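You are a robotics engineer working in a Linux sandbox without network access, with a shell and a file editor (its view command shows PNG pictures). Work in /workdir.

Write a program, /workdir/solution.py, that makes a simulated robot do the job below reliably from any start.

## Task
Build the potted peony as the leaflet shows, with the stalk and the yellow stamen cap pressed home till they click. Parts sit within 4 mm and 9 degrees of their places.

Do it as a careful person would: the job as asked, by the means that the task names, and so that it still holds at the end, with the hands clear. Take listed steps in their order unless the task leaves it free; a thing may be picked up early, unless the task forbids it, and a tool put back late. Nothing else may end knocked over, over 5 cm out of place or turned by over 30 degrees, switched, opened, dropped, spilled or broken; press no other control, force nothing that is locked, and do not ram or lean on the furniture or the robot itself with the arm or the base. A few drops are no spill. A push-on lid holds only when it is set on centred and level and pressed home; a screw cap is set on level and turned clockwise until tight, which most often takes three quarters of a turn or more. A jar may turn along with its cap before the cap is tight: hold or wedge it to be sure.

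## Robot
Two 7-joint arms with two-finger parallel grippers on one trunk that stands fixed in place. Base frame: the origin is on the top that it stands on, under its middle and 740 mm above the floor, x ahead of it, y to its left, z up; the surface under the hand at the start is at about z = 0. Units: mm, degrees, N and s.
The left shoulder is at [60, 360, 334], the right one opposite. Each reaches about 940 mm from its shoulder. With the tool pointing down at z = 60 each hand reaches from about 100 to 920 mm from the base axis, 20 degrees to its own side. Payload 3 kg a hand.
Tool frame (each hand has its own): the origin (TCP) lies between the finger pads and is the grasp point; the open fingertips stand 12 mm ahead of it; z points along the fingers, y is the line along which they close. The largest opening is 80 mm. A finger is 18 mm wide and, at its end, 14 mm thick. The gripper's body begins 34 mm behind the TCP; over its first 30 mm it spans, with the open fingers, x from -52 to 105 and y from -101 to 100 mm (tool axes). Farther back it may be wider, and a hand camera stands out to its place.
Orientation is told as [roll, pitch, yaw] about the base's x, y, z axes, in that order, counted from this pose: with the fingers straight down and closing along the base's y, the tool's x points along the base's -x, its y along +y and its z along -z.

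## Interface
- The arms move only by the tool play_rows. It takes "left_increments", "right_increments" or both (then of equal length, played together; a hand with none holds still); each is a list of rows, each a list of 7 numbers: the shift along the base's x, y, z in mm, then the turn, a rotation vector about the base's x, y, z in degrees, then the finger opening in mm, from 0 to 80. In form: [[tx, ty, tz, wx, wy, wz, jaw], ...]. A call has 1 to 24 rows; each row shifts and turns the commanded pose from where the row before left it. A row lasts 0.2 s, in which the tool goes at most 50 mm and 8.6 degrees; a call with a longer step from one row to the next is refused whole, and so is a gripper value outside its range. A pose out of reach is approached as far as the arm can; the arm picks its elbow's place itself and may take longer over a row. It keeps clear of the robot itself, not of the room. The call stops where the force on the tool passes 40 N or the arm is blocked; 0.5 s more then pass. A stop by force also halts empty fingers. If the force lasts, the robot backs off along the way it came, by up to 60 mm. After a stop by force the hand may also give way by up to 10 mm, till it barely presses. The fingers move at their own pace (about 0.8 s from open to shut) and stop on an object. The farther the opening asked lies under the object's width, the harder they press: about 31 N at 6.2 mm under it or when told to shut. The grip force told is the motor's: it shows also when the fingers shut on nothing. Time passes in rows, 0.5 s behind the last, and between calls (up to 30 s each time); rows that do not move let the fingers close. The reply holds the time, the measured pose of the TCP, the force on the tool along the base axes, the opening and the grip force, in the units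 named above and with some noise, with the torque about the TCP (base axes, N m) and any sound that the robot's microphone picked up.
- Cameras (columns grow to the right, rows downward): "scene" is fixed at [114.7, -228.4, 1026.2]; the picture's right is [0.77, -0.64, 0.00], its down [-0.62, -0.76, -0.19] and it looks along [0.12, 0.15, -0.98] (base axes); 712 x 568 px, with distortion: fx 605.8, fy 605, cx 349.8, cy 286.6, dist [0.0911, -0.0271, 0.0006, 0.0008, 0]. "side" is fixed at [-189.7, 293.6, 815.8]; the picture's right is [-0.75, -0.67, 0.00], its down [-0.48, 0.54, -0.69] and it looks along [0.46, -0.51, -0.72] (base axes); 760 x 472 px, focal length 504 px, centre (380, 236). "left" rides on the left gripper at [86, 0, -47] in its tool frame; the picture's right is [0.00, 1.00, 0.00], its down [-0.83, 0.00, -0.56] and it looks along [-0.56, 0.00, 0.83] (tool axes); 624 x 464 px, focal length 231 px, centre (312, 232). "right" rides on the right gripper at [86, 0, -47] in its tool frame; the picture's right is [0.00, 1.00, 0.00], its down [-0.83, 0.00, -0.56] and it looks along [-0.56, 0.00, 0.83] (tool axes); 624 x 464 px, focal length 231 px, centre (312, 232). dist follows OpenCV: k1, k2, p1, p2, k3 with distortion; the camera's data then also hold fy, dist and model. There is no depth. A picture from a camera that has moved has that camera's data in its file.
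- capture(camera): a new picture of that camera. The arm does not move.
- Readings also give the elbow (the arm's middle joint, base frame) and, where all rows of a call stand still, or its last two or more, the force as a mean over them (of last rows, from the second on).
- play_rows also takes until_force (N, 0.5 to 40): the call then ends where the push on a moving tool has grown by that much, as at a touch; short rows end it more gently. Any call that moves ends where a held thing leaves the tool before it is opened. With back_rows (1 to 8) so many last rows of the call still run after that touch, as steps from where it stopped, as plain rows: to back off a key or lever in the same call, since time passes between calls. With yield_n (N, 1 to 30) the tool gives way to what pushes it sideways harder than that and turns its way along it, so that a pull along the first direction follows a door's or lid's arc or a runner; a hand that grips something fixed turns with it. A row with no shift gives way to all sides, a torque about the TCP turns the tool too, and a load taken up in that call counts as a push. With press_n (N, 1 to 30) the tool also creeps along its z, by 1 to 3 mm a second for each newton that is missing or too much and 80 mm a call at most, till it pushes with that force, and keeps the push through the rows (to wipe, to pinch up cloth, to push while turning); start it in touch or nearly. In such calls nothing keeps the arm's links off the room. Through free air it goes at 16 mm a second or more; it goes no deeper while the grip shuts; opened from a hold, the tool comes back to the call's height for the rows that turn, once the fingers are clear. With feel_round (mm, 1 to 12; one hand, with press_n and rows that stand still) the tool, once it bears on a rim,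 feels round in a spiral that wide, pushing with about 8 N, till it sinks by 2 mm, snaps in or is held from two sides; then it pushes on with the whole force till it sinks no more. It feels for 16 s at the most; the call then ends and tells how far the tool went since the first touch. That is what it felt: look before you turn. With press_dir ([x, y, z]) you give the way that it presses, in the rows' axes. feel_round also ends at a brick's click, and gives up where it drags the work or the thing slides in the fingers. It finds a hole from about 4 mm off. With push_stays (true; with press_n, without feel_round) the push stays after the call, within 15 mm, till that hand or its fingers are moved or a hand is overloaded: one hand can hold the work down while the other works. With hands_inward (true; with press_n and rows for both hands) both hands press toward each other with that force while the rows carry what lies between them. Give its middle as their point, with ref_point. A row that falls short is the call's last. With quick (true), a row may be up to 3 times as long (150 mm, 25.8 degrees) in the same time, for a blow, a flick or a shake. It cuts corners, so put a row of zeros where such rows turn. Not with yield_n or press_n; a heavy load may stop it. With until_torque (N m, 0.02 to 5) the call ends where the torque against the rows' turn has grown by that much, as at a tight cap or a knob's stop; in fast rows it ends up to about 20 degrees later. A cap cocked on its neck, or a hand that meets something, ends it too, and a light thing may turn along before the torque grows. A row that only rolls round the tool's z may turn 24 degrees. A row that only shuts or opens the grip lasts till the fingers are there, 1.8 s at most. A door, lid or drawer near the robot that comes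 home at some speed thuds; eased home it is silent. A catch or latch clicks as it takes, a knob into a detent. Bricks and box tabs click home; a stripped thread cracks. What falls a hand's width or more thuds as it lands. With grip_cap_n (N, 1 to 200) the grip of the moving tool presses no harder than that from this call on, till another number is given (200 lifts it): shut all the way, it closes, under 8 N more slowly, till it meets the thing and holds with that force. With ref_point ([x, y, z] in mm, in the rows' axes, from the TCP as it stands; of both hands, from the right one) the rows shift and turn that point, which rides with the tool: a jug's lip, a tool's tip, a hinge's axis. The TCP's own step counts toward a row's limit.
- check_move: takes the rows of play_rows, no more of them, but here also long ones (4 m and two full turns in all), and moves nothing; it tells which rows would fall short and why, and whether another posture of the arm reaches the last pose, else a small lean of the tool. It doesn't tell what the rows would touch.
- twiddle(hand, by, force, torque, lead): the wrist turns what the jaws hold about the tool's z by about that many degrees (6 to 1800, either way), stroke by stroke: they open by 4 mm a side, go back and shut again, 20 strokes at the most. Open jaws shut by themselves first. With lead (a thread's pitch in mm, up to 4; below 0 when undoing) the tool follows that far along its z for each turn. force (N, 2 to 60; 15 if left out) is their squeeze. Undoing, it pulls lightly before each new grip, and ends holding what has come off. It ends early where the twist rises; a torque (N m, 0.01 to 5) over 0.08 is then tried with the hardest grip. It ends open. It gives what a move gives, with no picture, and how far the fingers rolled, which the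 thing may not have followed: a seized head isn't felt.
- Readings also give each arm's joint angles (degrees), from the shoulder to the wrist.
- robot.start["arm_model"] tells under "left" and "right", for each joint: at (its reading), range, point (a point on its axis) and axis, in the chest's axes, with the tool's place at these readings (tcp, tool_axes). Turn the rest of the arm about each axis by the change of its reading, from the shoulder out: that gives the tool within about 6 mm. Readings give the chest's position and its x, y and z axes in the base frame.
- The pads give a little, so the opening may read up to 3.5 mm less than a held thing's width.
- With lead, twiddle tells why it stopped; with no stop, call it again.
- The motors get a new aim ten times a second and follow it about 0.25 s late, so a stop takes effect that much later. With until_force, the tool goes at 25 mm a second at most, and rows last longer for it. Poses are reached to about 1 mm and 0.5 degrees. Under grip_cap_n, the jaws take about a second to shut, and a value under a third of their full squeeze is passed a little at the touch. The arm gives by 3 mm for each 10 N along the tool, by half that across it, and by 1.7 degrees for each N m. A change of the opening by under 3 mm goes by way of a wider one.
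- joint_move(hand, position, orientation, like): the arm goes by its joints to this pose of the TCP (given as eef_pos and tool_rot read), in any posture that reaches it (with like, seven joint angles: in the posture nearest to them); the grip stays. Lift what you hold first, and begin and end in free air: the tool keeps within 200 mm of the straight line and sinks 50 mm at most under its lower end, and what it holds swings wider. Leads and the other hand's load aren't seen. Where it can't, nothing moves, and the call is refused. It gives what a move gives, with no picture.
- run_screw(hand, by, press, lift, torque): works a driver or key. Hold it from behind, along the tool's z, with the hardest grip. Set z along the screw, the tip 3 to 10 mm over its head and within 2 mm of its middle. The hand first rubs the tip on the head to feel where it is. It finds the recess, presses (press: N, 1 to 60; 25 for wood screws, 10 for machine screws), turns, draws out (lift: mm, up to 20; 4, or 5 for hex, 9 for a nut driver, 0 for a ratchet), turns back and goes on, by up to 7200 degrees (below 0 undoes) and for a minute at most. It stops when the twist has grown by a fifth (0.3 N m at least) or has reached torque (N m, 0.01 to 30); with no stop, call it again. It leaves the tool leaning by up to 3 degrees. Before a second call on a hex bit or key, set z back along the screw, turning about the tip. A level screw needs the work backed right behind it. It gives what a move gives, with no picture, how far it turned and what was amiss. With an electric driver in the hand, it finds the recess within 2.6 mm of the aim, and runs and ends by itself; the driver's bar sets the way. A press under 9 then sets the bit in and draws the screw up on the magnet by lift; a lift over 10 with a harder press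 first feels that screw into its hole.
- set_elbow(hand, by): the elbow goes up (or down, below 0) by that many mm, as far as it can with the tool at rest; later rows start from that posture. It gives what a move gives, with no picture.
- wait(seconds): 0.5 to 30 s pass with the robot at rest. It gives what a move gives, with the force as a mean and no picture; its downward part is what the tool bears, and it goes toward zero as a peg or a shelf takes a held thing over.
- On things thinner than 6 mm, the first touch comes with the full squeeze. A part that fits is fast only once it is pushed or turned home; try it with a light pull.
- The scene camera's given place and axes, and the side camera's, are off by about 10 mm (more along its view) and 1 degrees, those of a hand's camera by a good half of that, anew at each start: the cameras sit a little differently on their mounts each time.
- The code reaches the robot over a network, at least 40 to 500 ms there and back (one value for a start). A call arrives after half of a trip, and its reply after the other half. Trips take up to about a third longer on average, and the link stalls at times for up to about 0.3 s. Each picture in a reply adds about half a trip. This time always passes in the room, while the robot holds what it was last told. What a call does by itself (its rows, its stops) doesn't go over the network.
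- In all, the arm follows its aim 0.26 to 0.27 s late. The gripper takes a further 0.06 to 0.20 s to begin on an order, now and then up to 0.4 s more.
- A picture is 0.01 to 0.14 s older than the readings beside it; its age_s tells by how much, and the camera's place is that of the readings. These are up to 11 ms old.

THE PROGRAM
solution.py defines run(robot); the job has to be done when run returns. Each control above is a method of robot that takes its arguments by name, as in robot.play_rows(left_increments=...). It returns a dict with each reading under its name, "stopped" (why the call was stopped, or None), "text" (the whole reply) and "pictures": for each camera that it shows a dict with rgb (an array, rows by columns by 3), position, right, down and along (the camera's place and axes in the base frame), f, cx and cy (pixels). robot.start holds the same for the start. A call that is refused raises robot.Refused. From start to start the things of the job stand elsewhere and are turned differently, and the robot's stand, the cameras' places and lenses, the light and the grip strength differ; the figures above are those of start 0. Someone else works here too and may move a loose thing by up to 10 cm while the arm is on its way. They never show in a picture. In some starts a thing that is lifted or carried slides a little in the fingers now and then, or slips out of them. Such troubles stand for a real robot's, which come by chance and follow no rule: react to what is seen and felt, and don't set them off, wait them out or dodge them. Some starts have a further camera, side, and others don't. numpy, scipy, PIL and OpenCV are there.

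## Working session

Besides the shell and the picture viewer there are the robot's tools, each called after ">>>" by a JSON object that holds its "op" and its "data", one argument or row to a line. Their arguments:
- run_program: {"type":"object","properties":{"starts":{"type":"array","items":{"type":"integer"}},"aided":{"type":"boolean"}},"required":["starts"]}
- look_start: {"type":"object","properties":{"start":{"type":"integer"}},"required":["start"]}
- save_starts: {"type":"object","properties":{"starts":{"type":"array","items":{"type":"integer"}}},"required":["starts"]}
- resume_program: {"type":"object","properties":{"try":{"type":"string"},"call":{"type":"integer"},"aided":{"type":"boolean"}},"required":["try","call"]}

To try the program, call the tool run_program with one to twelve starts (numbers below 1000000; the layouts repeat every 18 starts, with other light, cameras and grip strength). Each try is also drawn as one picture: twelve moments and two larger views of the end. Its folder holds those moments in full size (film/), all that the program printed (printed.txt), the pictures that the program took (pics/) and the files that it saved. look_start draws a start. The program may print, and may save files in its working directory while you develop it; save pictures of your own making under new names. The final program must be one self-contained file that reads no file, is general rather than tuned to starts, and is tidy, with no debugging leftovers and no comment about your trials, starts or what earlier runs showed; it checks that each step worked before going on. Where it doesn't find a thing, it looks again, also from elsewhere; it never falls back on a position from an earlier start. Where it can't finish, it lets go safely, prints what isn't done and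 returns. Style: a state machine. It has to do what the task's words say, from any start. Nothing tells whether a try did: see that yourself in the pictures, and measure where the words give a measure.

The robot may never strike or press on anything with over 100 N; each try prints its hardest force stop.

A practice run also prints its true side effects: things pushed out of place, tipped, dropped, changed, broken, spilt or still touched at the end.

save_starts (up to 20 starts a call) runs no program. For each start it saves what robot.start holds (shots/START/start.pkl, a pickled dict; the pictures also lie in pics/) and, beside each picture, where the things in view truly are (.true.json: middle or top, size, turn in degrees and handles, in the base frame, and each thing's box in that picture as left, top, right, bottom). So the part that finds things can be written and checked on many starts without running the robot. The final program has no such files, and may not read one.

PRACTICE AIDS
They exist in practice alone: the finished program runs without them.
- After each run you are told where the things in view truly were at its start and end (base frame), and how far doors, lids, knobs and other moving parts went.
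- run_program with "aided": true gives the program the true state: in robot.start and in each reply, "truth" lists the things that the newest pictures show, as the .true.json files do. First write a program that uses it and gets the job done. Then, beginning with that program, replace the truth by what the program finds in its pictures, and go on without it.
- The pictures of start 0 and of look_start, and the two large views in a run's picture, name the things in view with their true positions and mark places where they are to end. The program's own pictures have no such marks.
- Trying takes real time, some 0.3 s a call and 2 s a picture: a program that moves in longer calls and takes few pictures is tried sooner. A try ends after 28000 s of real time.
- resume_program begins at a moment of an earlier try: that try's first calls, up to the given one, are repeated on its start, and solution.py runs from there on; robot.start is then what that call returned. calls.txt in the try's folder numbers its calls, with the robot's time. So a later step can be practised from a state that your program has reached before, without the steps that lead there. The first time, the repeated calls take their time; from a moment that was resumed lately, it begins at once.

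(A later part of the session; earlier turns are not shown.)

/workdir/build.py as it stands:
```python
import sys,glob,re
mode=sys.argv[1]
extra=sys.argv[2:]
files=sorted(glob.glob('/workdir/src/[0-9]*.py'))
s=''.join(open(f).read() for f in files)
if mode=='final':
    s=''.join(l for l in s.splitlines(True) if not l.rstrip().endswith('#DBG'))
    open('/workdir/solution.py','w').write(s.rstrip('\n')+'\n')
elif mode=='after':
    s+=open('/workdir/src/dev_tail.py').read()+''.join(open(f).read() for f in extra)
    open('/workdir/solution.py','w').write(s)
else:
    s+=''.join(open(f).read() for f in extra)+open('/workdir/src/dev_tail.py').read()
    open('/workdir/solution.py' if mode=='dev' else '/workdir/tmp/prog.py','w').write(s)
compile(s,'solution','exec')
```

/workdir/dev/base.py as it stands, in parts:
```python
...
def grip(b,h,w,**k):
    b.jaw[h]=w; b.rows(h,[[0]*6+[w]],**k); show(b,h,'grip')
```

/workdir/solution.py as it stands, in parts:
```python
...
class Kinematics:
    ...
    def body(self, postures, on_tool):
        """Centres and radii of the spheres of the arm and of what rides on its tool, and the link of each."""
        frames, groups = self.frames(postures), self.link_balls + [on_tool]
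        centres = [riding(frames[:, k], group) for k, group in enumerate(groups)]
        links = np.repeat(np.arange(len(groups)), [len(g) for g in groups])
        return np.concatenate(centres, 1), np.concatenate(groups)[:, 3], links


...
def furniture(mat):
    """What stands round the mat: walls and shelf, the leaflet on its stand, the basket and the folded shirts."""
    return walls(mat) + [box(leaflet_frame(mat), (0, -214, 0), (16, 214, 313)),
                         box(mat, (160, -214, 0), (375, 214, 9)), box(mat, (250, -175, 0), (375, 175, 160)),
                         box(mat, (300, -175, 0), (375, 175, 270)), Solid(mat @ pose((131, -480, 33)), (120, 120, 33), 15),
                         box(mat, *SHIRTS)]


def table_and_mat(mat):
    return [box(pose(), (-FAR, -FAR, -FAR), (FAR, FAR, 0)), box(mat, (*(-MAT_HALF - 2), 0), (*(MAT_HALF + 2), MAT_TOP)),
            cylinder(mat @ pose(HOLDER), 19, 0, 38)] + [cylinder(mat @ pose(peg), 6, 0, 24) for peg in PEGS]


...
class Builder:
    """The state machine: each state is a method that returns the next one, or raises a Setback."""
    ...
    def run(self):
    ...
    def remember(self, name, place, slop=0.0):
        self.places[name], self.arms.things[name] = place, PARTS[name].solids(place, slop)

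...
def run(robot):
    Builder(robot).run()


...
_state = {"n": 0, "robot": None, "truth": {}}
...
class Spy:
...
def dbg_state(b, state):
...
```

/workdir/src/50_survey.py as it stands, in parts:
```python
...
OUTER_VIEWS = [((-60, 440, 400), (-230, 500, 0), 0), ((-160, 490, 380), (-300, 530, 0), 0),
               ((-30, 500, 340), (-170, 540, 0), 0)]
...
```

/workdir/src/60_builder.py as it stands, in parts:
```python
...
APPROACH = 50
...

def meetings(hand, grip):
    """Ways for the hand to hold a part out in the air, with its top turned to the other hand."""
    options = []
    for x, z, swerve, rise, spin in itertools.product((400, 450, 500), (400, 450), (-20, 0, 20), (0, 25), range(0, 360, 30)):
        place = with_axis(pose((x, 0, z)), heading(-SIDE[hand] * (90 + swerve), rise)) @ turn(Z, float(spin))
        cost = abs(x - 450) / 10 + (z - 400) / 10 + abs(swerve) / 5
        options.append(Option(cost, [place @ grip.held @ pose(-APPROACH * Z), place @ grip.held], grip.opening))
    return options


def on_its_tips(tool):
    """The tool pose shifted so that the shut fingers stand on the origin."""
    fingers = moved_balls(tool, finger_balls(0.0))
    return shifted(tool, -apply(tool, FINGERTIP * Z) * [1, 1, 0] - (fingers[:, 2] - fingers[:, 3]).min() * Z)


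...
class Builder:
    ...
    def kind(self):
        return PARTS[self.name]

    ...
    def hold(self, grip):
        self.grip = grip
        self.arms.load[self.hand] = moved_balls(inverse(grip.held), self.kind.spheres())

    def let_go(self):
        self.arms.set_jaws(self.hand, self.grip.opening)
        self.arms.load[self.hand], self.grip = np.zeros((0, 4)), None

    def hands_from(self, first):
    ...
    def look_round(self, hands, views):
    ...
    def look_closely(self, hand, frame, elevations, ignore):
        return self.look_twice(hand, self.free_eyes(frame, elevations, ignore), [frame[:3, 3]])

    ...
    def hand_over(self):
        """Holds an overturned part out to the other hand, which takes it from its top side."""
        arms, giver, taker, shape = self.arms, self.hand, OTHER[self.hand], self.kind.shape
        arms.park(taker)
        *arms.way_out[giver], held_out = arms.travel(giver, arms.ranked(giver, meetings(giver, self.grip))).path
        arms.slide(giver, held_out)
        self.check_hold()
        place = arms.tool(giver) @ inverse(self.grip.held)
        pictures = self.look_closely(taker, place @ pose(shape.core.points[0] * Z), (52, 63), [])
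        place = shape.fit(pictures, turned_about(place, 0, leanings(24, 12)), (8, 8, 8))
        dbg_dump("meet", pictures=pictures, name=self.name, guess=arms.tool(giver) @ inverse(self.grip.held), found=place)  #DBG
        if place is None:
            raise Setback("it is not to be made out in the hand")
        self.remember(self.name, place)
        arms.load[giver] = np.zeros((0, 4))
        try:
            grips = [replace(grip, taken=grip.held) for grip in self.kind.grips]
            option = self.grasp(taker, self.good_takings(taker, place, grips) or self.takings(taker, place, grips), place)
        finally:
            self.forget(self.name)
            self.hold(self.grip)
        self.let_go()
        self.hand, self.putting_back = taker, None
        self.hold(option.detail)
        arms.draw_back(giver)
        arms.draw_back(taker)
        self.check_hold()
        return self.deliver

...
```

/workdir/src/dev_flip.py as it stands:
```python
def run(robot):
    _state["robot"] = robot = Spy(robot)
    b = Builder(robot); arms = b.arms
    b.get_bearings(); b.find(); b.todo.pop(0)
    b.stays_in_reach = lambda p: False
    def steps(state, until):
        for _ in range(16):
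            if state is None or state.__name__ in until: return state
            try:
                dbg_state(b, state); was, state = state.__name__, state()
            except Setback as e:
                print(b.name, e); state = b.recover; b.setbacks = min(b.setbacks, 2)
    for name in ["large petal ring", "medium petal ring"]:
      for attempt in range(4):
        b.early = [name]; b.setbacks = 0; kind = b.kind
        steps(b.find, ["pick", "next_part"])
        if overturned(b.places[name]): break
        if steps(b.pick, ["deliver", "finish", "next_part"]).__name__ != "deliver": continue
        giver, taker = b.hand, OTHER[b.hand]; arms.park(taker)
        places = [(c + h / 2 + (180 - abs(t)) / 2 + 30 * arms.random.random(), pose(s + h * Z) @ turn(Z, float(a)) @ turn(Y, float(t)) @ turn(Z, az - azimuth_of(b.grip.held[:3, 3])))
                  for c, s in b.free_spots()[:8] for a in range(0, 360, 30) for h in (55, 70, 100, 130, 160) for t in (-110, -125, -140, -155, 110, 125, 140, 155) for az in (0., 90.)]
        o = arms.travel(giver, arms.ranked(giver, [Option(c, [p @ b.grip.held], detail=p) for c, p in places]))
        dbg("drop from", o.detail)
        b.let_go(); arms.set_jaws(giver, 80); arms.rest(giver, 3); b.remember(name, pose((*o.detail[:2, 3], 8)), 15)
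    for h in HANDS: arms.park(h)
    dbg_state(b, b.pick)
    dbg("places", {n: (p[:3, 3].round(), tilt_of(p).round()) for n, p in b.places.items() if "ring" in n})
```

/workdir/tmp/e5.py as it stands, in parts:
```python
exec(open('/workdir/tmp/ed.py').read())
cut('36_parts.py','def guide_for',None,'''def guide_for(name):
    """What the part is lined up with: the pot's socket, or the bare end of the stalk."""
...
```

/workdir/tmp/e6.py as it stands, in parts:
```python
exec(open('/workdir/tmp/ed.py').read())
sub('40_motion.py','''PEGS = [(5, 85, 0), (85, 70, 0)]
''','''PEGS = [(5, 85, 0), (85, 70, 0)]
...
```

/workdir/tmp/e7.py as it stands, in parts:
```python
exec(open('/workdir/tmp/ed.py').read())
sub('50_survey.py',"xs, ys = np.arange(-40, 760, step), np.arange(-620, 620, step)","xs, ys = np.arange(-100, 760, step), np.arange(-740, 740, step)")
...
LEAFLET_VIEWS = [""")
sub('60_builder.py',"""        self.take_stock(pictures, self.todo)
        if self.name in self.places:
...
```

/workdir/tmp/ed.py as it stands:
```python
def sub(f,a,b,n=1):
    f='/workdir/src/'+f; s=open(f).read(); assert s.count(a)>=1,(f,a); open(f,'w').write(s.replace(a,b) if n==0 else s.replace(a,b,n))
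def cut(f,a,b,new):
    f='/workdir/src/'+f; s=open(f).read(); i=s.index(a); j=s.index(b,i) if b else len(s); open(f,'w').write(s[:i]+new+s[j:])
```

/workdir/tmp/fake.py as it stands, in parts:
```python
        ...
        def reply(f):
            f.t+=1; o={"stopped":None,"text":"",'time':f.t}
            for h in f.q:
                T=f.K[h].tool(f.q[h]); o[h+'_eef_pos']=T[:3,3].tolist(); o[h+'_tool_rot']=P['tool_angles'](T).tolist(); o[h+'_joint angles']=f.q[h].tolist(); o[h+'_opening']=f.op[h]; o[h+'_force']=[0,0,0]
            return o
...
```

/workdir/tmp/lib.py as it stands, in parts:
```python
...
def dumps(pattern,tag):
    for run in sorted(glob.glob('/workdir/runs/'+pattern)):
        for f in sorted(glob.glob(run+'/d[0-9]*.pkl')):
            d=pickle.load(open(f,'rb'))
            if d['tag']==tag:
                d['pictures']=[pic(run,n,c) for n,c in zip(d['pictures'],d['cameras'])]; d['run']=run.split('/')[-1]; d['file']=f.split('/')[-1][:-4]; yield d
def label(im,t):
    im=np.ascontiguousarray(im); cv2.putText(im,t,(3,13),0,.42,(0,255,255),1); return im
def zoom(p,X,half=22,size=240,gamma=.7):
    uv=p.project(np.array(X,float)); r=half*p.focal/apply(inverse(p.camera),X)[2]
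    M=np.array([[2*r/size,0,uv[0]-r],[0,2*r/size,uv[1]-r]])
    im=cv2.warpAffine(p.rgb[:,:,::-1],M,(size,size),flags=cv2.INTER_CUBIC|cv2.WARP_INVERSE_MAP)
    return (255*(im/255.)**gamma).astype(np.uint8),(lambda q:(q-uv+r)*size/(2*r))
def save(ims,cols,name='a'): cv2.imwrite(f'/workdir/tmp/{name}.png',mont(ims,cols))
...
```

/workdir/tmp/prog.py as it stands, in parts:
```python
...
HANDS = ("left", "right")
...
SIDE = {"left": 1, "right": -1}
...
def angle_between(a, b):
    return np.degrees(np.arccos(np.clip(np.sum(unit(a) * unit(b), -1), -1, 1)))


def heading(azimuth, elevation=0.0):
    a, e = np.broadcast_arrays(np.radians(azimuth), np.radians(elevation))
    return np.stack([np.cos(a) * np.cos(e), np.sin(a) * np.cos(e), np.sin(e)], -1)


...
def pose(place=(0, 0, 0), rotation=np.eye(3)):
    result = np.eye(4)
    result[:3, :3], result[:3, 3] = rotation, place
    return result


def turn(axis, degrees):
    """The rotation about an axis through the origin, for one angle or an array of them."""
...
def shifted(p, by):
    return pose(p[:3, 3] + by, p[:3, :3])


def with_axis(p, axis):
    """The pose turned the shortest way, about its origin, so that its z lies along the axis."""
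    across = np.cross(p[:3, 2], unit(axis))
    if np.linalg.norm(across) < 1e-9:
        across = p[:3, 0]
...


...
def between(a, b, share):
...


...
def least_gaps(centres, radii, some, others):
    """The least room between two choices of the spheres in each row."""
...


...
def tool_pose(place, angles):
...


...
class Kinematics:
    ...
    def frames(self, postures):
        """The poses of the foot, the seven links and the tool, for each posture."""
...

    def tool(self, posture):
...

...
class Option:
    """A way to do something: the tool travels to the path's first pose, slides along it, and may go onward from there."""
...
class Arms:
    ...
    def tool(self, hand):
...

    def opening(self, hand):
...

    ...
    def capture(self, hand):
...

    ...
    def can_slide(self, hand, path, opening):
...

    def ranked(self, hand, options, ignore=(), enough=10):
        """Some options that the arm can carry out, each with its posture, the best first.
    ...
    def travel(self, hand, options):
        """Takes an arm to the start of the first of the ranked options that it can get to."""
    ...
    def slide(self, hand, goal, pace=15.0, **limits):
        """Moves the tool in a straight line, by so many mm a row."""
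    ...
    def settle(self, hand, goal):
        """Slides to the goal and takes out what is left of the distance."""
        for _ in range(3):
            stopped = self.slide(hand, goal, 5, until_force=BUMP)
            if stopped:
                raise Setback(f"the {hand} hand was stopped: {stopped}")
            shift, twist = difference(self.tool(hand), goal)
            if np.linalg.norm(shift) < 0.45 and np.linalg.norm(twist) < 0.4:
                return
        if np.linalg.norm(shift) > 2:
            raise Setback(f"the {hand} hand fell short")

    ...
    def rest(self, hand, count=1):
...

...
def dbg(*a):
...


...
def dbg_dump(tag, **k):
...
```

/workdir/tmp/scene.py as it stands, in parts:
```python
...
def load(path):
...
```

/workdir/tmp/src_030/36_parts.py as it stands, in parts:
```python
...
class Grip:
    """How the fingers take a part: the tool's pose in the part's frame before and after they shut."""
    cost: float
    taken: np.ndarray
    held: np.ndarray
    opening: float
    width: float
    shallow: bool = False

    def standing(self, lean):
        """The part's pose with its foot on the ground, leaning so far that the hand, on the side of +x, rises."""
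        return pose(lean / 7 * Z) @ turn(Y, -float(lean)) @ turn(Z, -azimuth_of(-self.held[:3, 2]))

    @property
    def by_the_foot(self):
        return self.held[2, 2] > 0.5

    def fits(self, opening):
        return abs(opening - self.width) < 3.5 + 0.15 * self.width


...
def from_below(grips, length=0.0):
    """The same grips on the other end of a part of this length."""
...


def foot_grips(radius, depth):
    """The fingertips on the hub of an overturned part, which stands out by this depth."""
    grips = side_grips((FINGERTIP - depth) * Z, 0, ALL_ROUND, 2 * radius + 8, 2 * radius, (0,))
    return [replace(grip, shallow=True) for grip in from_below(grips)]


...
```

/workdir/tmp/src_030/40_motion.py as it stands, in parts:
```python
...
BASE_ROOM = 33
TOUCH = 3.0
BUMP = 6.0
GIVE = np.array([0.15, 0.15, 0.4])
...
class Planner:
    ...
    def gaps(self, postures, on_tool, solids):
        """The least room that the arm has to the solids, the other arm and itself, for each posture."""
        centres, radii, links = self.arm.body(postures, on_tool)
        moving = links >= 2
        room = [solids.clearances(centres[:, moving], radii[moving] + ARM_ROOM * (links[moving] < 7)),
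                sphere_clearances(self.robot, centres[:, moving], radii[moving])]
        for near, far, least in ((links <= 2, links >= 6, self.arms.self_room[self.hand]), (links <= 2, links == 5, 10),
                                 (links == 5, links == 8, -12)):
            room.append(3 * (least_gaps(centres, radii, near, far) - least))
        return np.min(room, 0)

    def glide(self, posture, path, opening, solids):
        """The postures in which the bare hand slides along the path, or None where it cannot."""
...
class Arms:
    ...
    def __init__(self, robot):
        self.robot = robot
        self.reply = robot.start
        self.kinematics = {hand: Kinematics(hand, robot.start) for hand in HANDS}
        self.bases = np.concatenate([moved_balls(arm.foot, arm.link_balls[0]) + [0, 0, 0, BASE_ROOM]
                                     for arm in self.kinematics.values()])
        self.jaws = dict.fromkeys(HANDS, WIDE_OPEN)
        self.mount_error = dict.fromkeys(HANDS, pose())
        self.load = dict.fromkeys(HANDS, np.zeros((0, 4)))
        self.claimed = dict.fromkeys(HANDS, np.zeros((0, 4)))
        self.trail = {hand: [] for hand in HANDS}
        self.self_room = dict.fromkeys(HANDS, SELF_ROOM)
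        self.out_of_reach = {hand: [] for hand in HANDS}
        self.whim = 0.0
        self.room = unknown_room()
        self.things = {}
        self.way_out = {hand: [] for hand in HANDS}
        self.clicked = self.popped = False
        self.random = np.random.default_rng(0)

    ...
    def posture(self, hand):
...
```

```bash
cd /workdir && grep -n "" runs/028_start54/calls.txt | sed -n 512,520p; grep -n "" runs/020_start5/calls.txt | sed -n 143,151p; cat > tmp/mkresume.py <<'EOF'
"""mkresume.py state.pkl body.py -> solution.py"""
import sys,pickle,base64,subprocess
d=pickle.load(open(sys.argv[1],'rb'))
keep=dict(b={k:d['b'][k] for k in ('mat','places','casts','todo','early','hand') if k in d['b']},mount=d['arms']['mount_error'])
open('/workdir/tmp/resume_tail.py','w').write('''

import base64
SAVED = pickle.loads(base64.b64decode(%r))


def resumed(robot):
    _state["robot"] = robot = Spy(robot)
    b = Builder(robot)
    for k, v in SAVED["b"].items(): setattr(b, k, v)
    b.arms.mount_error = SAVED["mount"]
    b.arms.room = table_and_mat(b.mat) + furniture(b.mat)
    for n, p in list(b.places.items()): b.remember(n, p, 0 if n in b.built else 5)
    return b


def steps(b, state, until, most=16):
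    for _ in range(most):
        if state is None or state.__name__ in until: return state
        try:
            dbg_state(b, state); state = state()
        except Setback as e:
            print(b.name, e); state = b.recover

'''%base64.b64encode(pickle.dumps(keep))+open(sys.argv[2]).read())
subprocess.run(['python3','/workdir/build.py','after','/workdir/tmp/resume_tail.py'])
EOF
python3 - <<'EOF'
import pickle
for f in 'runs/028_start54/s099.pkl','runs/020_start5/s004.pkl':
    d=pickle.load(open('/workdir/'+f,'rb')); print(d['state'],d['b'].keys(),d['b']['todo'],d['b'].get('early'))
EOF
python3 - <<'EOF'
import pickle
d=pickle.load(open('/workdir/shots/0/start.pkl','rb')) if __import__('os').path.exists('/workdir/shots/0/start.pkl') else None
print(list(d.keys()) if d else None)
EOF
```

```text
512:512 1077.3 s joint_move
513:513 1080.8 s joint_move
514:514 1081.9 s play_rows
515:515 1082.3 s capture
516:516 1089.0 s joint_move
517:517 1091.8 s joint_move
518:518 1093.8 s play_rows
519:519 1097.8 s joint_move
520:520 1100.3 s joint_move
143:143 285.3 s joint_move
144:144 288.8 s joint_move
145:145 292.4 s joint_move
146:146 293.5 s play_rows
147:147 293.9 s capture
148:148 300.9 s joint_move
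149:149 304.3 s joint_move
150:150 306.1 s play_rows
151:151 308.2 s play_rows
pick dict_keys(['todo', 'early', 'mat', 'casts', 'places', 'hand', 'grip', 'putting_back', 'released', 'presses', 'setbacks']) ['medium petal ring', 'small petal ring', 'stamen cap'] []
pick dict_keys(['todo', 'early', 'mat', 'casts', 'places', 'hand', 'grip', 'putting_back', 'released', 'presses', 'setbacks']) ['stalk', 'large leaf spray', 'lower sleeve', 'small leaf spray', 'upper sleeve', 'calyx', 'large petal ring', 'medium petal ring', 'small petal ring', 'stamen cap'] ['large petal ring']
['stopped', 'text', 'time', 'left_eef_pos', 'left_tool_rot', 'left_force', 'left_ft_torque', 'left_opening', 'left_finger_force', 'left_joint angles', 'left_elbow', 'right_eef_pos', 'right_tool_rot', 'right_force', 'right_ft_torque', 'right_opening', 'right_finger_force', 'right_joint angles', 'right_elbow', 'chest position', 'chest axes', 'pictures', 'arm_model']
```

```bash
cd /workdir && python3 - <<'EOF'
s=open('tmp/mkresume.py').read()
s=s.replace("mount=d['arms']['mount_error'])","mount=d['arms']['mount_error'],start={k:v for k,v in pickle.load(open('/workdir/shots/0/start.pkl','rb')).items() if k in ('arm_model','chest position')})")
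s=s.replace("    b = Builder(robot)\n","    robot.start = {**robot.start, **SAVED['start']}\n    b = Builder(robot)\n")
open('tmp/mkresume.py','w').write(s)
EOF
cat > tmp/body1.py <<'EOF'
def run(robot):
    b = resumed(robot); arms = b.arms
    steps(b, b.pick, ["deliver", "recover"])
    h = b.hand
    def tell(t): dbg(t, arms.opening(h), arms.reply[h + "_finger_force"], arms.tool(h))
    tell("lifted")
    arms.slide(h, shifted(arms.tool(h), 90 * Z), 15); tell("up")
    arms.capture(h)
    base = arms.tool(h)
    for angle in 20, 40, 60:
        for axis in Y, -Y, X, -X:
            goal = base @ turn(axis, float(angle))
            if not arms.can_slide(h, [base, goal], 14): dbg("cannot", axis, angle); continue
            arms.slide(h, goal); arms.rest(h, 3); tell("tilt %s %d" % (axis, angle))
            if arms.opening(h) < 5: return
            arms.slide(h, base)
        arms.capture(h)
EOF
python3 tmp/mkresume.py runs/020_start5/s004.pkl tmp/body1.py
```

```text
(no output)
```

>>> {"op": "resume_program", "data": {
  "try": "020_start5",
  "call": 146
}}

```text
start 5: the program ran to its end; ended at 319 s after 23 calls; force stops 0; side effects: peony outer is still touched; picture: runs/033_start5/film.png
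truly, at the start (base frame, mm): weighted pot middle [446.0, -9.0, 41.0], turned -90.0 degrees; large leaf spray middle [431.0, 180.0, 18.0], turned -90.0 degrees; stem sleeve middle [298.0, -20.0, 21.0], turned -178.0 degrees; small leaf spray middle [211.0, 237.0, 18.0], turned 140.0 degrees; stem sleeve middle [344.0, 54.0, 21.0], turned -139.0 degrees; calyx middle [288.0, 38.0, 15.0], turned 103.0 degrees; large petal ring middle [435.0, -140.0, 24.0], turned -90.0 degrees; medium petal ring middle [287.0, -193.0, 24.0], turned -26.0 degrees; small petal ring middle [225.0, -63.0, 22.0], turned 124.0 degrees; flower stalk middle [482.0, -251.0, 113.0], turned -90.0 degrees; stamen cap middle [139.0, -42.0, 10.0], turned -72.0 degrees; leaflet middle [628.0, 10.0, 133.0], turned -90.0 degrees; folded teal t-shirt middle [450.0, 415.0, 31.0], turned -89.0 degrees; folded teal t-shirt middle [460.0, 420.0, 10.0], turned -91.0 degrees; teal t-shirt middle [493.0, -472.0, 26.0]; shirt basket middle [495.0, -480.0, 30.0], turned -90.0 degrees
truly, at the end (base frame, mm): weighted pot middle [446.0, -9.0, 41.0], turned -90.0 degrees; large leaf spray middle [431.0, 180.0, 18.0], turned -90.0 degrees; stem sleeve middle [298.0, -20.0, 21.0], turned -178.0 degrees; small leaf spray middle [211.0, 237.0, 18.0], turned 140.0 degrees; stem sleeve middle [344.0, 54.0, 21.0], turned -139.0 degrees; calyx middle [288.0, 38.0, 15.0], turned 103.0 degrees; large petal ring middle [296.0, 152.0, 116.0], turned -143.0 degrees; medium petal ring middle [287.0, -193.0, 24.0], turned -26.0 degrees; small petal ring middle [225.0, -63.0, 22.0], turned 124.0 degrees; flower stalk middle [482.0, -251.0, 113.0], turned -90.0 degrees; stamen cap middle [139.0, -42.0, 10.0], turned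 -72.0 degrees; peony board middle [365.0, 0.0, 18.0], turned -90.0 degrees; folded teal t-shirt middle [450.0, 415.0, 31.0], turned -89.0 degrees; folded teal t-shirt middle [460.0, 420.0, 10.0], turned -91.0 degrees; leaflet middle [628.0, 10.0, 133.0], turned -90.0 degrees; teal t-shirt middle [493.0, -472.0, 26.0]
[0 c0] pick ['large petal ring'] left s1 cpu 2
[299.4 c10]   still at [0.54] [117] [0. 1. 0.]
[311.2 c16]   shut 13.40 14.80 [ 0.55 -0.58  0.55] 0.56
[314.2 c18] lifted 13.40 9.00 [294.3 149.  101.7] z[-0.003  0.006 -1.   ]
[316.0 c19]   drift left [  9.  18.  40. 140. 154. -28. -50.] None [ -9.  -6.   7.  -1.   8.  -5. -10.]
[316.0 c19]   beware left 110.49
[316.0 c19] up 13.40 9.20 [295.3 150.6 143.8] z[ 0.001  0.005 -1.   ]
[316.0 c20] cannot [0. 1. 0.] 20
[316.0 c20] cannot [-0. -1. -0.] 20
[316.0 c20] cannot [1. 0. 0.] 20
[316.0 c20] cannot [-1. -0. -0.] 20
[316.0 c21] cannot [0. 1. 0.] 40
[316.0 c21] cannot [-0. -1. -0.] 40
[316.0 c21] cannot [1. 0. 0.] 40
[316.0 c21] cannot [-1. -0. -0.] 40
[316.0 c22] cannot [0. 1. 0.] 60
[316.0 c22] cannot [-0. -1. -0.] 60
[316.0 c22] cannot [1. 0. 0.] 60
[316.0 c22] cannot [-1. -0. -0.] 60
```

```bash
cd /workdir; cat > tmp/body1.py <<'EOF'
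def run(robot):
    b = resumed(robot); arms = b.arms
    steps(b, b.pick, ["deliver", "recover"])
    h = b.hand
    def tell(t): dbg(t, arms.opening(h), arms.reply[h + "_finger_force"], arms.tool(h))
    tell("lifted")
    arms.travel(h, arms.ranked(h, [Option(0, [tool_pose((400, 200, 250), (0, 0, yaw))]) for yaw in (0, 20, -20)])); tell("up")
    arms.capture(h)
    base = arms.tool(h)
    for angle in 25, 50, 80:
        for axis in Y, -Y, X, -X:
            goal = base @ turn(axis, float(angle))
            if not arms.can_slide(h, [base, between(base, goal, .5), goal], 14): dbg("cannot", axis, angle); continue
            arms.slide(h, goal); arms.rest(h, 3); tell("tilt %s %d" % (axis, angle))
            if arms.opening(h) < 5: return
            arms.slide(h, base)
        arms.capture(h)
EOF
python3 tmp/mkresume.py runs/020_start5/s004.pkl tmp/body1.py
```

```text
(no output)
```

>>> {"op": "resume_program", "data": {
  "try": "020_start5",
  "call": 146
}}

```text
start 5: the program ran to its end; ended at 351 s after 38 calls; force stops 0; side effects: none; picture: runs/034_start5/film.png
truly, at the start (base frame, mm): weighted pot middle [446.0, -9.0, 41.0], turned -90.0 degrees; large leaf spray middle [431.0, 180.0, 18.0], turned -90.0 degrees; stem sleeve middle [298.0, -20.0, 21.0], turned -178.0 degrees; small leaf spray middle [211.0, 237.0, 18.0], turned 140.0 degrees; stem sleeve middle [344.0, 54.0, 21.0], turned -139.0 degrees; calyx middle [288.0, 38.0, 15.0], turned 103.0 degrees; large petal ring middle [435.0, -140.0, 24.0], turned -90.0 degrees; medium petal ring middle [287.0, -193.0, 24.0], turned -26.0 degrees; small petal ring middle [225.0, -63.0, 22.0], turned 124.0 degrees; flower stalk middle [482.0, -251.0, 113.0], turned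 -90.0 degrees; stamen cap middle [139.0, -42.0, 10.0], turned -72.0 degrees; leaflet middle [628.0, 10.0, 133.0], turned -90.0 degrees; folded teal t-shirt middle [450.0, 415.0, 31.0], turned -89.0 degrees; folded teal t-shirt middle [460.0, 420.0, 10.0], turned -91.0 degrees; teal t-shirt middle [493.0, -472.0, 26.0]; shirt basket middle [495.0, -480.0, 30.0], turned -90.0 degrees
truly, at the end (base frame, mm): weighted pot middle [446.0, -9.0, 41.0], turned -90.0 degrees; large leaf spray middle [436.0, 181.0, 19.0], turned -87.0 degrees; stem sleeve middle [298.0, -20.0, 21.0], turned -178.0 degrees; small leaf spray middle [211.0, 237.0, 18.0], turned 140.0 degrees; stem sleeve middle [344.0, 54.0, 21.0], turned -139.0 degrees; calyx middle [288.0, 38.0, 15.0], turned 103.0 degrees; large petal ring middle [395.0, 206.0, 30.0], turned 137.0 degrees; medium petal ring middle [287.0, -193.0, 24.0], turned -26.0 degrees; small petal ring middle [225.0, -63.0, 22.0], turned 124.0 degrees; flower stalk middle [482.0, -251.0, 113.0], turned -90.0 degrees; stamen cap middle [139.0, -42.0, 10.0], turned -72.0 degrees; folded teal t-shirt middle [450.0, 415.0, 31.0], turned -89.0 degrees; peony board middle [365.0, 0.0, 18.0], turned -90.0 degrees; folded teal t-shirt middle [460.0, 420.0, 10.0], turned -91.0 degrees; leaflet middle [628.0, 10.0, 133.0], turned -90.0 degrees; teal t-shirt middle [493.0, -472.0, 26.0]
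[0 c0] pick ['large petal ring'] left s1 cpu 2
[299.5 c10]   still at [0.5] [117] [0. 2. 0.]
[311.2 c16]   shut 13.40 14.80 [0.55 0.72 0.55] 0.56
[314.2 c18] lifted 13.40 8.50 [294.  148.5 101.3] z[-0.006  0.004 -1.   ]
[314.2 c19] refused left [ 10.  18.  39. 140. 156. -28. -51.] [  8.  -3.  29. 148.  83.  10. -27.]
[321.6 c22] up 13.40 9.20 [399.9 200.3 249.9] z[ 0.002  0.001 -1.   ]
[325.6 c25] tilt [0. 1. 0.] 25 13.40 9.10 [399.8 200.4 249.5] z[-0.394  0.144 -0.908]
[327.5 c26] cannot [-0. -1. -0.] 25
[331.1 c28] tilt [1. 0. 0.] 25 13.40 9.50 [399.8 198.6 249.2] z[-0.141 -0.393 -0.909]
[336.7 c31] tilt [-1. -0. -0.] 25 13.40 9.30 [400.2 200.1 251. ] z[ 0.141  0.393 -0.909]
[343.9 c35] tilt [0. 1. 0.] 50 13.40 9.60 [401.2 200.8 249.8] z[-0.715  0.267 -0.647]
[346.5 c36] heard thud
[346.5 c36] STOPPED play_rows stopped in row 9 (left hand): the held thing left the tool; the comman [([400.6, 199.4, 251.2], 0.1)] None
[346.5 c36] cannot [-0. -1. -0.] 50
[351.1 c38] tilt [1. 0. 0.] 50 0.10 9.90 [399.9 200.3 249.6] z[-0.267 -0.714 -0.647]
```

```bash
cd /workdir && cat > tmp/e8.py <<'EOF'
exec(open('/workdir/tmp/ed.py').read())
sub('36_parts.py','''    shallow: bool = False
''','''    shallow: bool = False
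    must_hang: bool = False
''')
sub('36_parts.py',"return [replace(grip, shallow=True) for grip in from_below(grips)]","return [replace(grip, shallow=True, must_hang=depth < 3) for grip in from_below(grips)]")
sub('36_parts.py','"""The fingertips on the hub of an overturned part, which stands out by this depth."""','"""The fingertips on the hub of an overturned part; if that hardly stands out, they hold only while they point down."""')
sub('40_motion.py',"""            room.append(3 * (least_gaps(centres, radii, near, far) - least))
""","""            room.append(3 * (least_gaps(centres, radii, near, far) - least))
        if self.arms.must_hang[self.hand]:
            room.append(3 * (HANGING_LEAN - angle_between(self.arm.frames(postures)[:, -1, :3, 2], -Z)))
""")
sub('40_motion.py','"""The least room that the arm has to the solids, the other arm and itself, for each posture."""','"""The least room that the arm has to the solids, the other arm and itself, and to lean, for each posture."""')
sub('40_motion.py',"TOUCH = 3.0\n","HANGING_LEAN = 35\nTOUCH = 3.0\n")
sub('40_motion.py',"""        self.claimed = dict""","""        self.must_hang = dict.fromkeys(HANDS, False)
        self.claimed = dict""")
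sub('60_builder.py',"""        self.grip = grip
""","""        self.grip, self.arms.must_hang[self.hand] = grip, grip.must_hang
""")
sub('60_builder.py',"""        self.arms.load[self.hand], self.grip = np.zeros((0, 4)), None
""","""        self.arms.load[self.hand], self.arms.must_hang[self.hand], self.grip = np.zeros((0, 4)), False, None
""")
cut('60_builder.py','def meetings(','def on_its_tips','''def meetings(hand, grip):
    """Ways for the hand to hold a part out in the air, with its top turned to the other hand as far as the grip allows."""
    options, rises = [], (-70,) if grip.must_hang else (0, 25)
    for x, z, swerve, rise, spin in itertools.product((400, 450, 500), (400, 450), (-20, 0, 20), rises, range(0, 360, 30)):
        place = with_axis(pose((x, 0, z)), heading(-SIDE[hand] * (90 + swerve), rise)) @ turn(Z, float(spin))
        cost = abs(x - 450) / 10 + abs(z - 400 - 50 * grip.must_hang) / 10 + abs(swerve) / 5
        options.append(Option(cost, [place @ grip.held @ pose(-APPROACH * Z), place @ grip.held], grip.opening))
    return options


''')
sub('60_builder.py',"pictures = self.look_closely(taker, place @ pose(shape.core.points[0] * Z), (52, 63), [])","pictures = self.look_closely(taker, place @ pose(shape.core.points[0] * Z), (self.kind.sight[-1], 52, 63), [])")
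EOF
python3 tmp/e8.py; cat > tmp/body2.py <<'EOF'
def run(robot):
    b = resumed(robot); arms = b.arms
    b.stays_in_reach = lambda p: False
    steps(b, b.pick, ["next_part", "finish"])
EOF
python3 tmp/mkresume.py runs/020_start5/s004.pkl tmp/body2.py
```

```text
(no output)
```

>>> {"op": "resume_program", "data": {
  "try": "020_start5",
  "call": 146
}}

```text
start 5: the program ran to its end; ended at 409 s after 71 calls; force stops 0; side effects: none; picture: runs/035_start5/film.png
truly, at the start (base frame, mm): weighted pot middle [446.0, -9.0, 41.0], turned -90.0 degrees; large leaf spray middle [431.0, 180.0, 18.0], turned -90.0 degrees; stem sleeve middle [298.0, -20.0, 21.0], turned -178.0 degrees; small leaf spray middle [211.0, 237.0, 18.0], turned 140.0 degrees; stem sleeve middle [344.0, 54.0, 21.0], turned -139.0 degrees; calyx middle [288.0, 38.0, 15.0], turned 103.0 degrees; large petal ring middle [435.0, -140.0, 24.0], turned -90.0 degrees; medium petal ring middle [287.0, -193.0, 24.0], turned -26.0 degrees; small petal ring middle [225.0, -63.0, 22.0], turned 124.0 degrees; flower stalk middle [482.0, -251.0, 113.0], turned -90.0 degrees; stamen cap middle [139.0, -42.0, 10.0], turned -72.0 degrees; leaflet middle [628.0, 10.0, 133.0], turned -90.0 degrees; folded teal t-shirt middle [450.0, 415.0, 31.0], turned -89.0 degrees; folded teal t-shirt middle [460.0, 420.0, 10.0], turned -91.0 degrees; teal t-shirt middle [493.0, -472.0, 26.0]; shirt basket middle [495.0, -480.0, 30.0], turned -90.0 degrees
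truly, at the end (base frame, mm): weighted pot middle [446.0, -9.0, 41.0], turned -90.0 degrees; large leaf spray middle [431.0, 180.0, 18.0], turned -90.0 degrees; stem sleeve middle [298.0, -20.0, 21.0], turned -178.0 degrees; small leaf spray middle [211.0, 237.0, 18.0], turned 140.0 degrees; stem sleeve middle [344.0, 54.0, 21.0], turned -139.0 degrees; calyx middle [288.0, 38.0, 15.0], turned 103.0 degrees; large petal ring middle [293.0, 152.0, 24.0], turned -130.0 degrees; medium petal ring middle [287.0, -193.0, 24.0], turned -26.0 degrees; small petal ring middle [225.0, -63.0, 22.0], turned 124.0 degrees; flower stalk middle [482.0, -251.0, 113.0], turned -90.0 degrees; stamen cap middle [139.0, -42.0, 10.0], turned -72.0 degrees; peony board middle [365.0, 0.0, 18.0], turned -90.0 degrees; folded teal t-shirt middle [450.0, 415.0, 31.0], turned -89.0 degrees; folded teal t-shirt middle [460.0, 420.0, 10.0], turned -91.0 degrees; leaflet middle [628.0, 10.0, 133.0], turned -90.0 degrees
[0 c0] pick ['large petal ring'] left s1 cpu 2
[299.5 c10]   still at [0.54] [117] [0. 1. 0.]
[310.1 c15]   shut 13.30 14.80 [ 0.95 -0.48  0.05] 0.56
[313.2 c17] deliver ['large petal ring'] left s2 cpu 3
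[313.2 c17] hand_over ['large petal ring'] left s3 cpu 3
[313.2 c18] refused left [  9.  18.  40. 140. 155. -28. -50.] [ 17.  -0.  36. 168.  78.  -3.  42.]
[316.6 c20] refused left [ 16.   9.  35. 154. 118. -15.  -6.] [ 17.  -0.  36. 168.  78.  -3.  42.]
[320.4 c23] refused left [ 23.  -0.  31. 168.  79.  -3.  41.] [ 11. -12.  27. 143.  18.  54.  51.]
[346.8 c37] refused right [ 40.  -7.   7. 145. -22. 143. -95.] [  64.   32.   -2.  137. -115.  158. -129.]
[346.8 c38] refused right [ 40.  -7.   7. 145. -22. 143. -95.] [  52.   13.    3.  141.  -69.  151. -112.]
[350.9 c41] refused right [  51.   13.    4.  141.  -69.  151. -112.] [  64.   32.   -2.  137. -115.  158. -129.]
[355.7 c45]   fit [2, 3] [1.04 1.08] [69. 69.] [118. 118. 119. 118.] [452.    0.4 451. ] z[ 0.123 -0.32  -0.94 ]
[370.7 c52]   still at [0.5] [31] [-2.  2.  0.]
[379.3 c57] STOPPED play_rows stopped in row 2 (left hand): the held thing left the tool; the comman [([449.9, 3.0, 461.6], 0.4)] None
[380.4 c58]   shut 10.20 11 [-0.43  0.33 -0.46] 115.89
[386.9 c62] deliver ['large petal ring'] right s4 cpu 7
[386.9 c62] move_aside ['large petal ring'] right s5 cpu 7
```

```bash
cd /workdir && cat > tmp/body2.py <<'EOF'
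def run(robot):
    b = resumed(robot); arms = b.arms
    steps(b, b.pick, ["next_part", "finish"], 30)
    pictures = b.look_round(HANDS, OUTER_VIEWS)
    dbg_dump("outer", pictures=pictures, mat=b.mat, places=b.places, todo=b.todo, casts=b.casts)
EOF
python3 tmp/mkresume.py runs/028_start54/s099.pkl tmp/body2.py
```

```text
(no output)
```

>>> {"op": "resume_program", "data": {
  "try": "028_start54",
  "call": 514
}}

```text
start 54: the program ran to its end; ended at 1559 s after 261 calls; force stops 0; side effects: none; picture: runs/036_start54/film.png
truly, at the start (base frame, mm): weighted pot middle [264.0, -161.0, 41.0], turned 142.0 degrees; large leaf spray middle [381.0, 130.0, 18.0], turned -90.0 degrees; stem sleeve middle [365.0, -173.0, 21.0], turned -142.0 degrees; small leaf spray middle [242.0, 156.0, 18.0], turned -91.0 degrees; stem sleeve middle [157.0, 55.0, 6.0], turned -86.0 degrees; calyx middle [252.0, 51.0, 15.0], turned 56.0 degrees; large petal ring middle [296.0, -317.0, 24.0], turned -4.0 degrees; medium petal ring middle [112.0, -34.0, 16.0], turned 174.0 degrees; small petal ring middle [81.0, -156.0, 14.0], turned 63.0 degrees; flower stalk middle [429.0, -299.0, 113.0], turned -90.0 degrees; stamen cap middle [159.0, 138.0, 8.0], turned -90.0 degrees; leaflet middle [575.0, -50.0, 133.0], turned -90.0 degrees; teal t-shirt middle [443.0, -522.0, 26.0]; shirt basket middle [445.0, -530.0, 30.0], turned -90.0 degrees; peony board middle [315.0, -50.0, 18.0], turned -90.0 degrees
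truly, at the end (base frame, mm): weighted pot middle [265.0, -160.0, 41.0], turned 141.0 degrees; large leaf spray middle [266.0, -175.0, 110.0], turned -89.0 degrees; stem sleeve middle [265.0, -160.0, 129.0], turned -149.0 degrees; small leaf spray middle [265.0, -148.0, 151.0], turned 90.0 degrees; stem sleeve middle [266.0, -161.0, 169.0], turned -127.0 degrees; calyx middle [263.0, -159.0, 189.0], turned 134.0 degrees; large petal ring middle [266.0, -161.0, 212.0], turned -18.0 degrees; medium petal ring middle [381.0, 34.0, 24.0], turned -6.0 degrees; small petal ring middle [81.0, -156.0, 14.0], turned 63.0 degrees; flower stalk middle [265.0, -160.0, 149.0], turned -30.0 degrees; stamen cap middle [159.0, 138.0, 8.0], turned -90.0 degrees; teal t-shirt middle [443.0, -522.0, 26.0]; shirt basket middle [445.0, -530.0, 30.0], turned -90.0 degrees; folded teal t-shirt middle [400.0, 365.0, 31.0], turned -89.0 degrees; folded teal t-shirt middle [410.0, 370.0, 10.0], turned -91.0 degrees
dium petal ring'] left s17 cpu 30
[1319.0 c131] survey ['medium petal ring'] left s18 cpu 30
[1359.7 c158]   spot pink 42.75 0.64 [ 410. -100.]
[1359.7 c158]   spot pink 27.75 0.81 [  84. -154.]
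[1359.7 c158]   spot yellow 8 0.92 [162. 134.]
[1359.7 c158] find ['medium petal ring'] left s19 cpu 37
[1392.1 c172]   fit [34, 35] [0.12 0.79] [69. 69.] [-20. -17. -18. -14.] [406.9 -91.7  10.7] z[ 0.125 -0.327  0.937]
[1392.1 c172]   fit [34, 35] [0.97 1.07] [57. 57.] [117. 117. 117. 117.] [ 413.8 -102.4   40.3] z[ 0.014  0.003 -1.   ]
[1392.1 c172] pick ['medium petal ring'] left s20 cpu 42
[1414.9 c179]   still at [0.81] [117] [0. 0. 0.]
[1426.2 c185]   shut 13.50 14.80 [ 0.51 -0.81 -0.01] 0.84
[1429.2 c187] deliver ['medium petal ring'] left s21 cpu 43
[1429.2 c187] hand_over ['medium petal ring'] left s22 cpu 43
[1436.9 c190] STOPPED joint_move stopped (left hand): the held thing left the tool; the commanded pose  [([397.8, 22.4, 466.7], 0.0)] None
medium petal ring the left arm was stopped on its way: stopped (left hand): the held thing left the tool; the commanded pose is now the measured one
[1436.9 c190] recover ['medium petal ring'] left s23 cpu 44
[1438.2 c191] find ['medium petal ring'] left s24 cpu 44
[1438.2 c191] survey ['medium petal ring'] left s25 cpu 44
[1475.6 c218]   spot pink 42.75 0.61 [356.  56.]
[1475.6 c218]   spot pink 27.75 0.80 [  84. -154.]
[1475.6 c218]   spot yellow 8 0.93 [162. 134.]
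[1475.6 c218] find ['medium petal ring'] left s26 cpu 49
[1490.5 c224]   fit [45, 46] [ 0.77 -0.02] [69. 69.] [-24. -22. -26. -24.] [370.6  70.6  10.9] z[-0.25  -0.037  0.968]
[1490.5 c224]   fit [45, 46] [1.09 0.96] [57. 57.] [117. 116. 117. 115.] [359.   62.9  42. ] z[-0.053 -0.061 -0.997]
[1490.5 c224] pick ['medium petal ring'] right s27 cpu 52
[1509.7 c230]   still at [0.82] [117] [0. 0. 0.]
[1521.4 c236]   shut 13.40 14.80 [ 0.66  0.6  -0.17] 4.62
[1524.5 c238] deliver ['medium petal ring'] left s28 cpu 53
[1524.5 c238] hand_over ['medium petal ring'] left s29 cpu 53
[1528.6 c239] STOPPED joint_move stopped (left hand): the held thing left the tool; the commanded pose  [([385.7, 20.0, 231.6], 0.2)] None
[1528.6 c239] joints off left [  48.5   -20.78   -2.17  130.79    1.35   64.26 -174.05] [ -9.9   17.48  10.67   7.11  -5.05 -15.36 140.35]
medium petal ring the left arm was stopped on its way: stopped (left hand): the held thing left the tool; the commanded pose is now the measured one
[1528.6 c239] recover ['medium petal ring'] left s30 cpu 54
```

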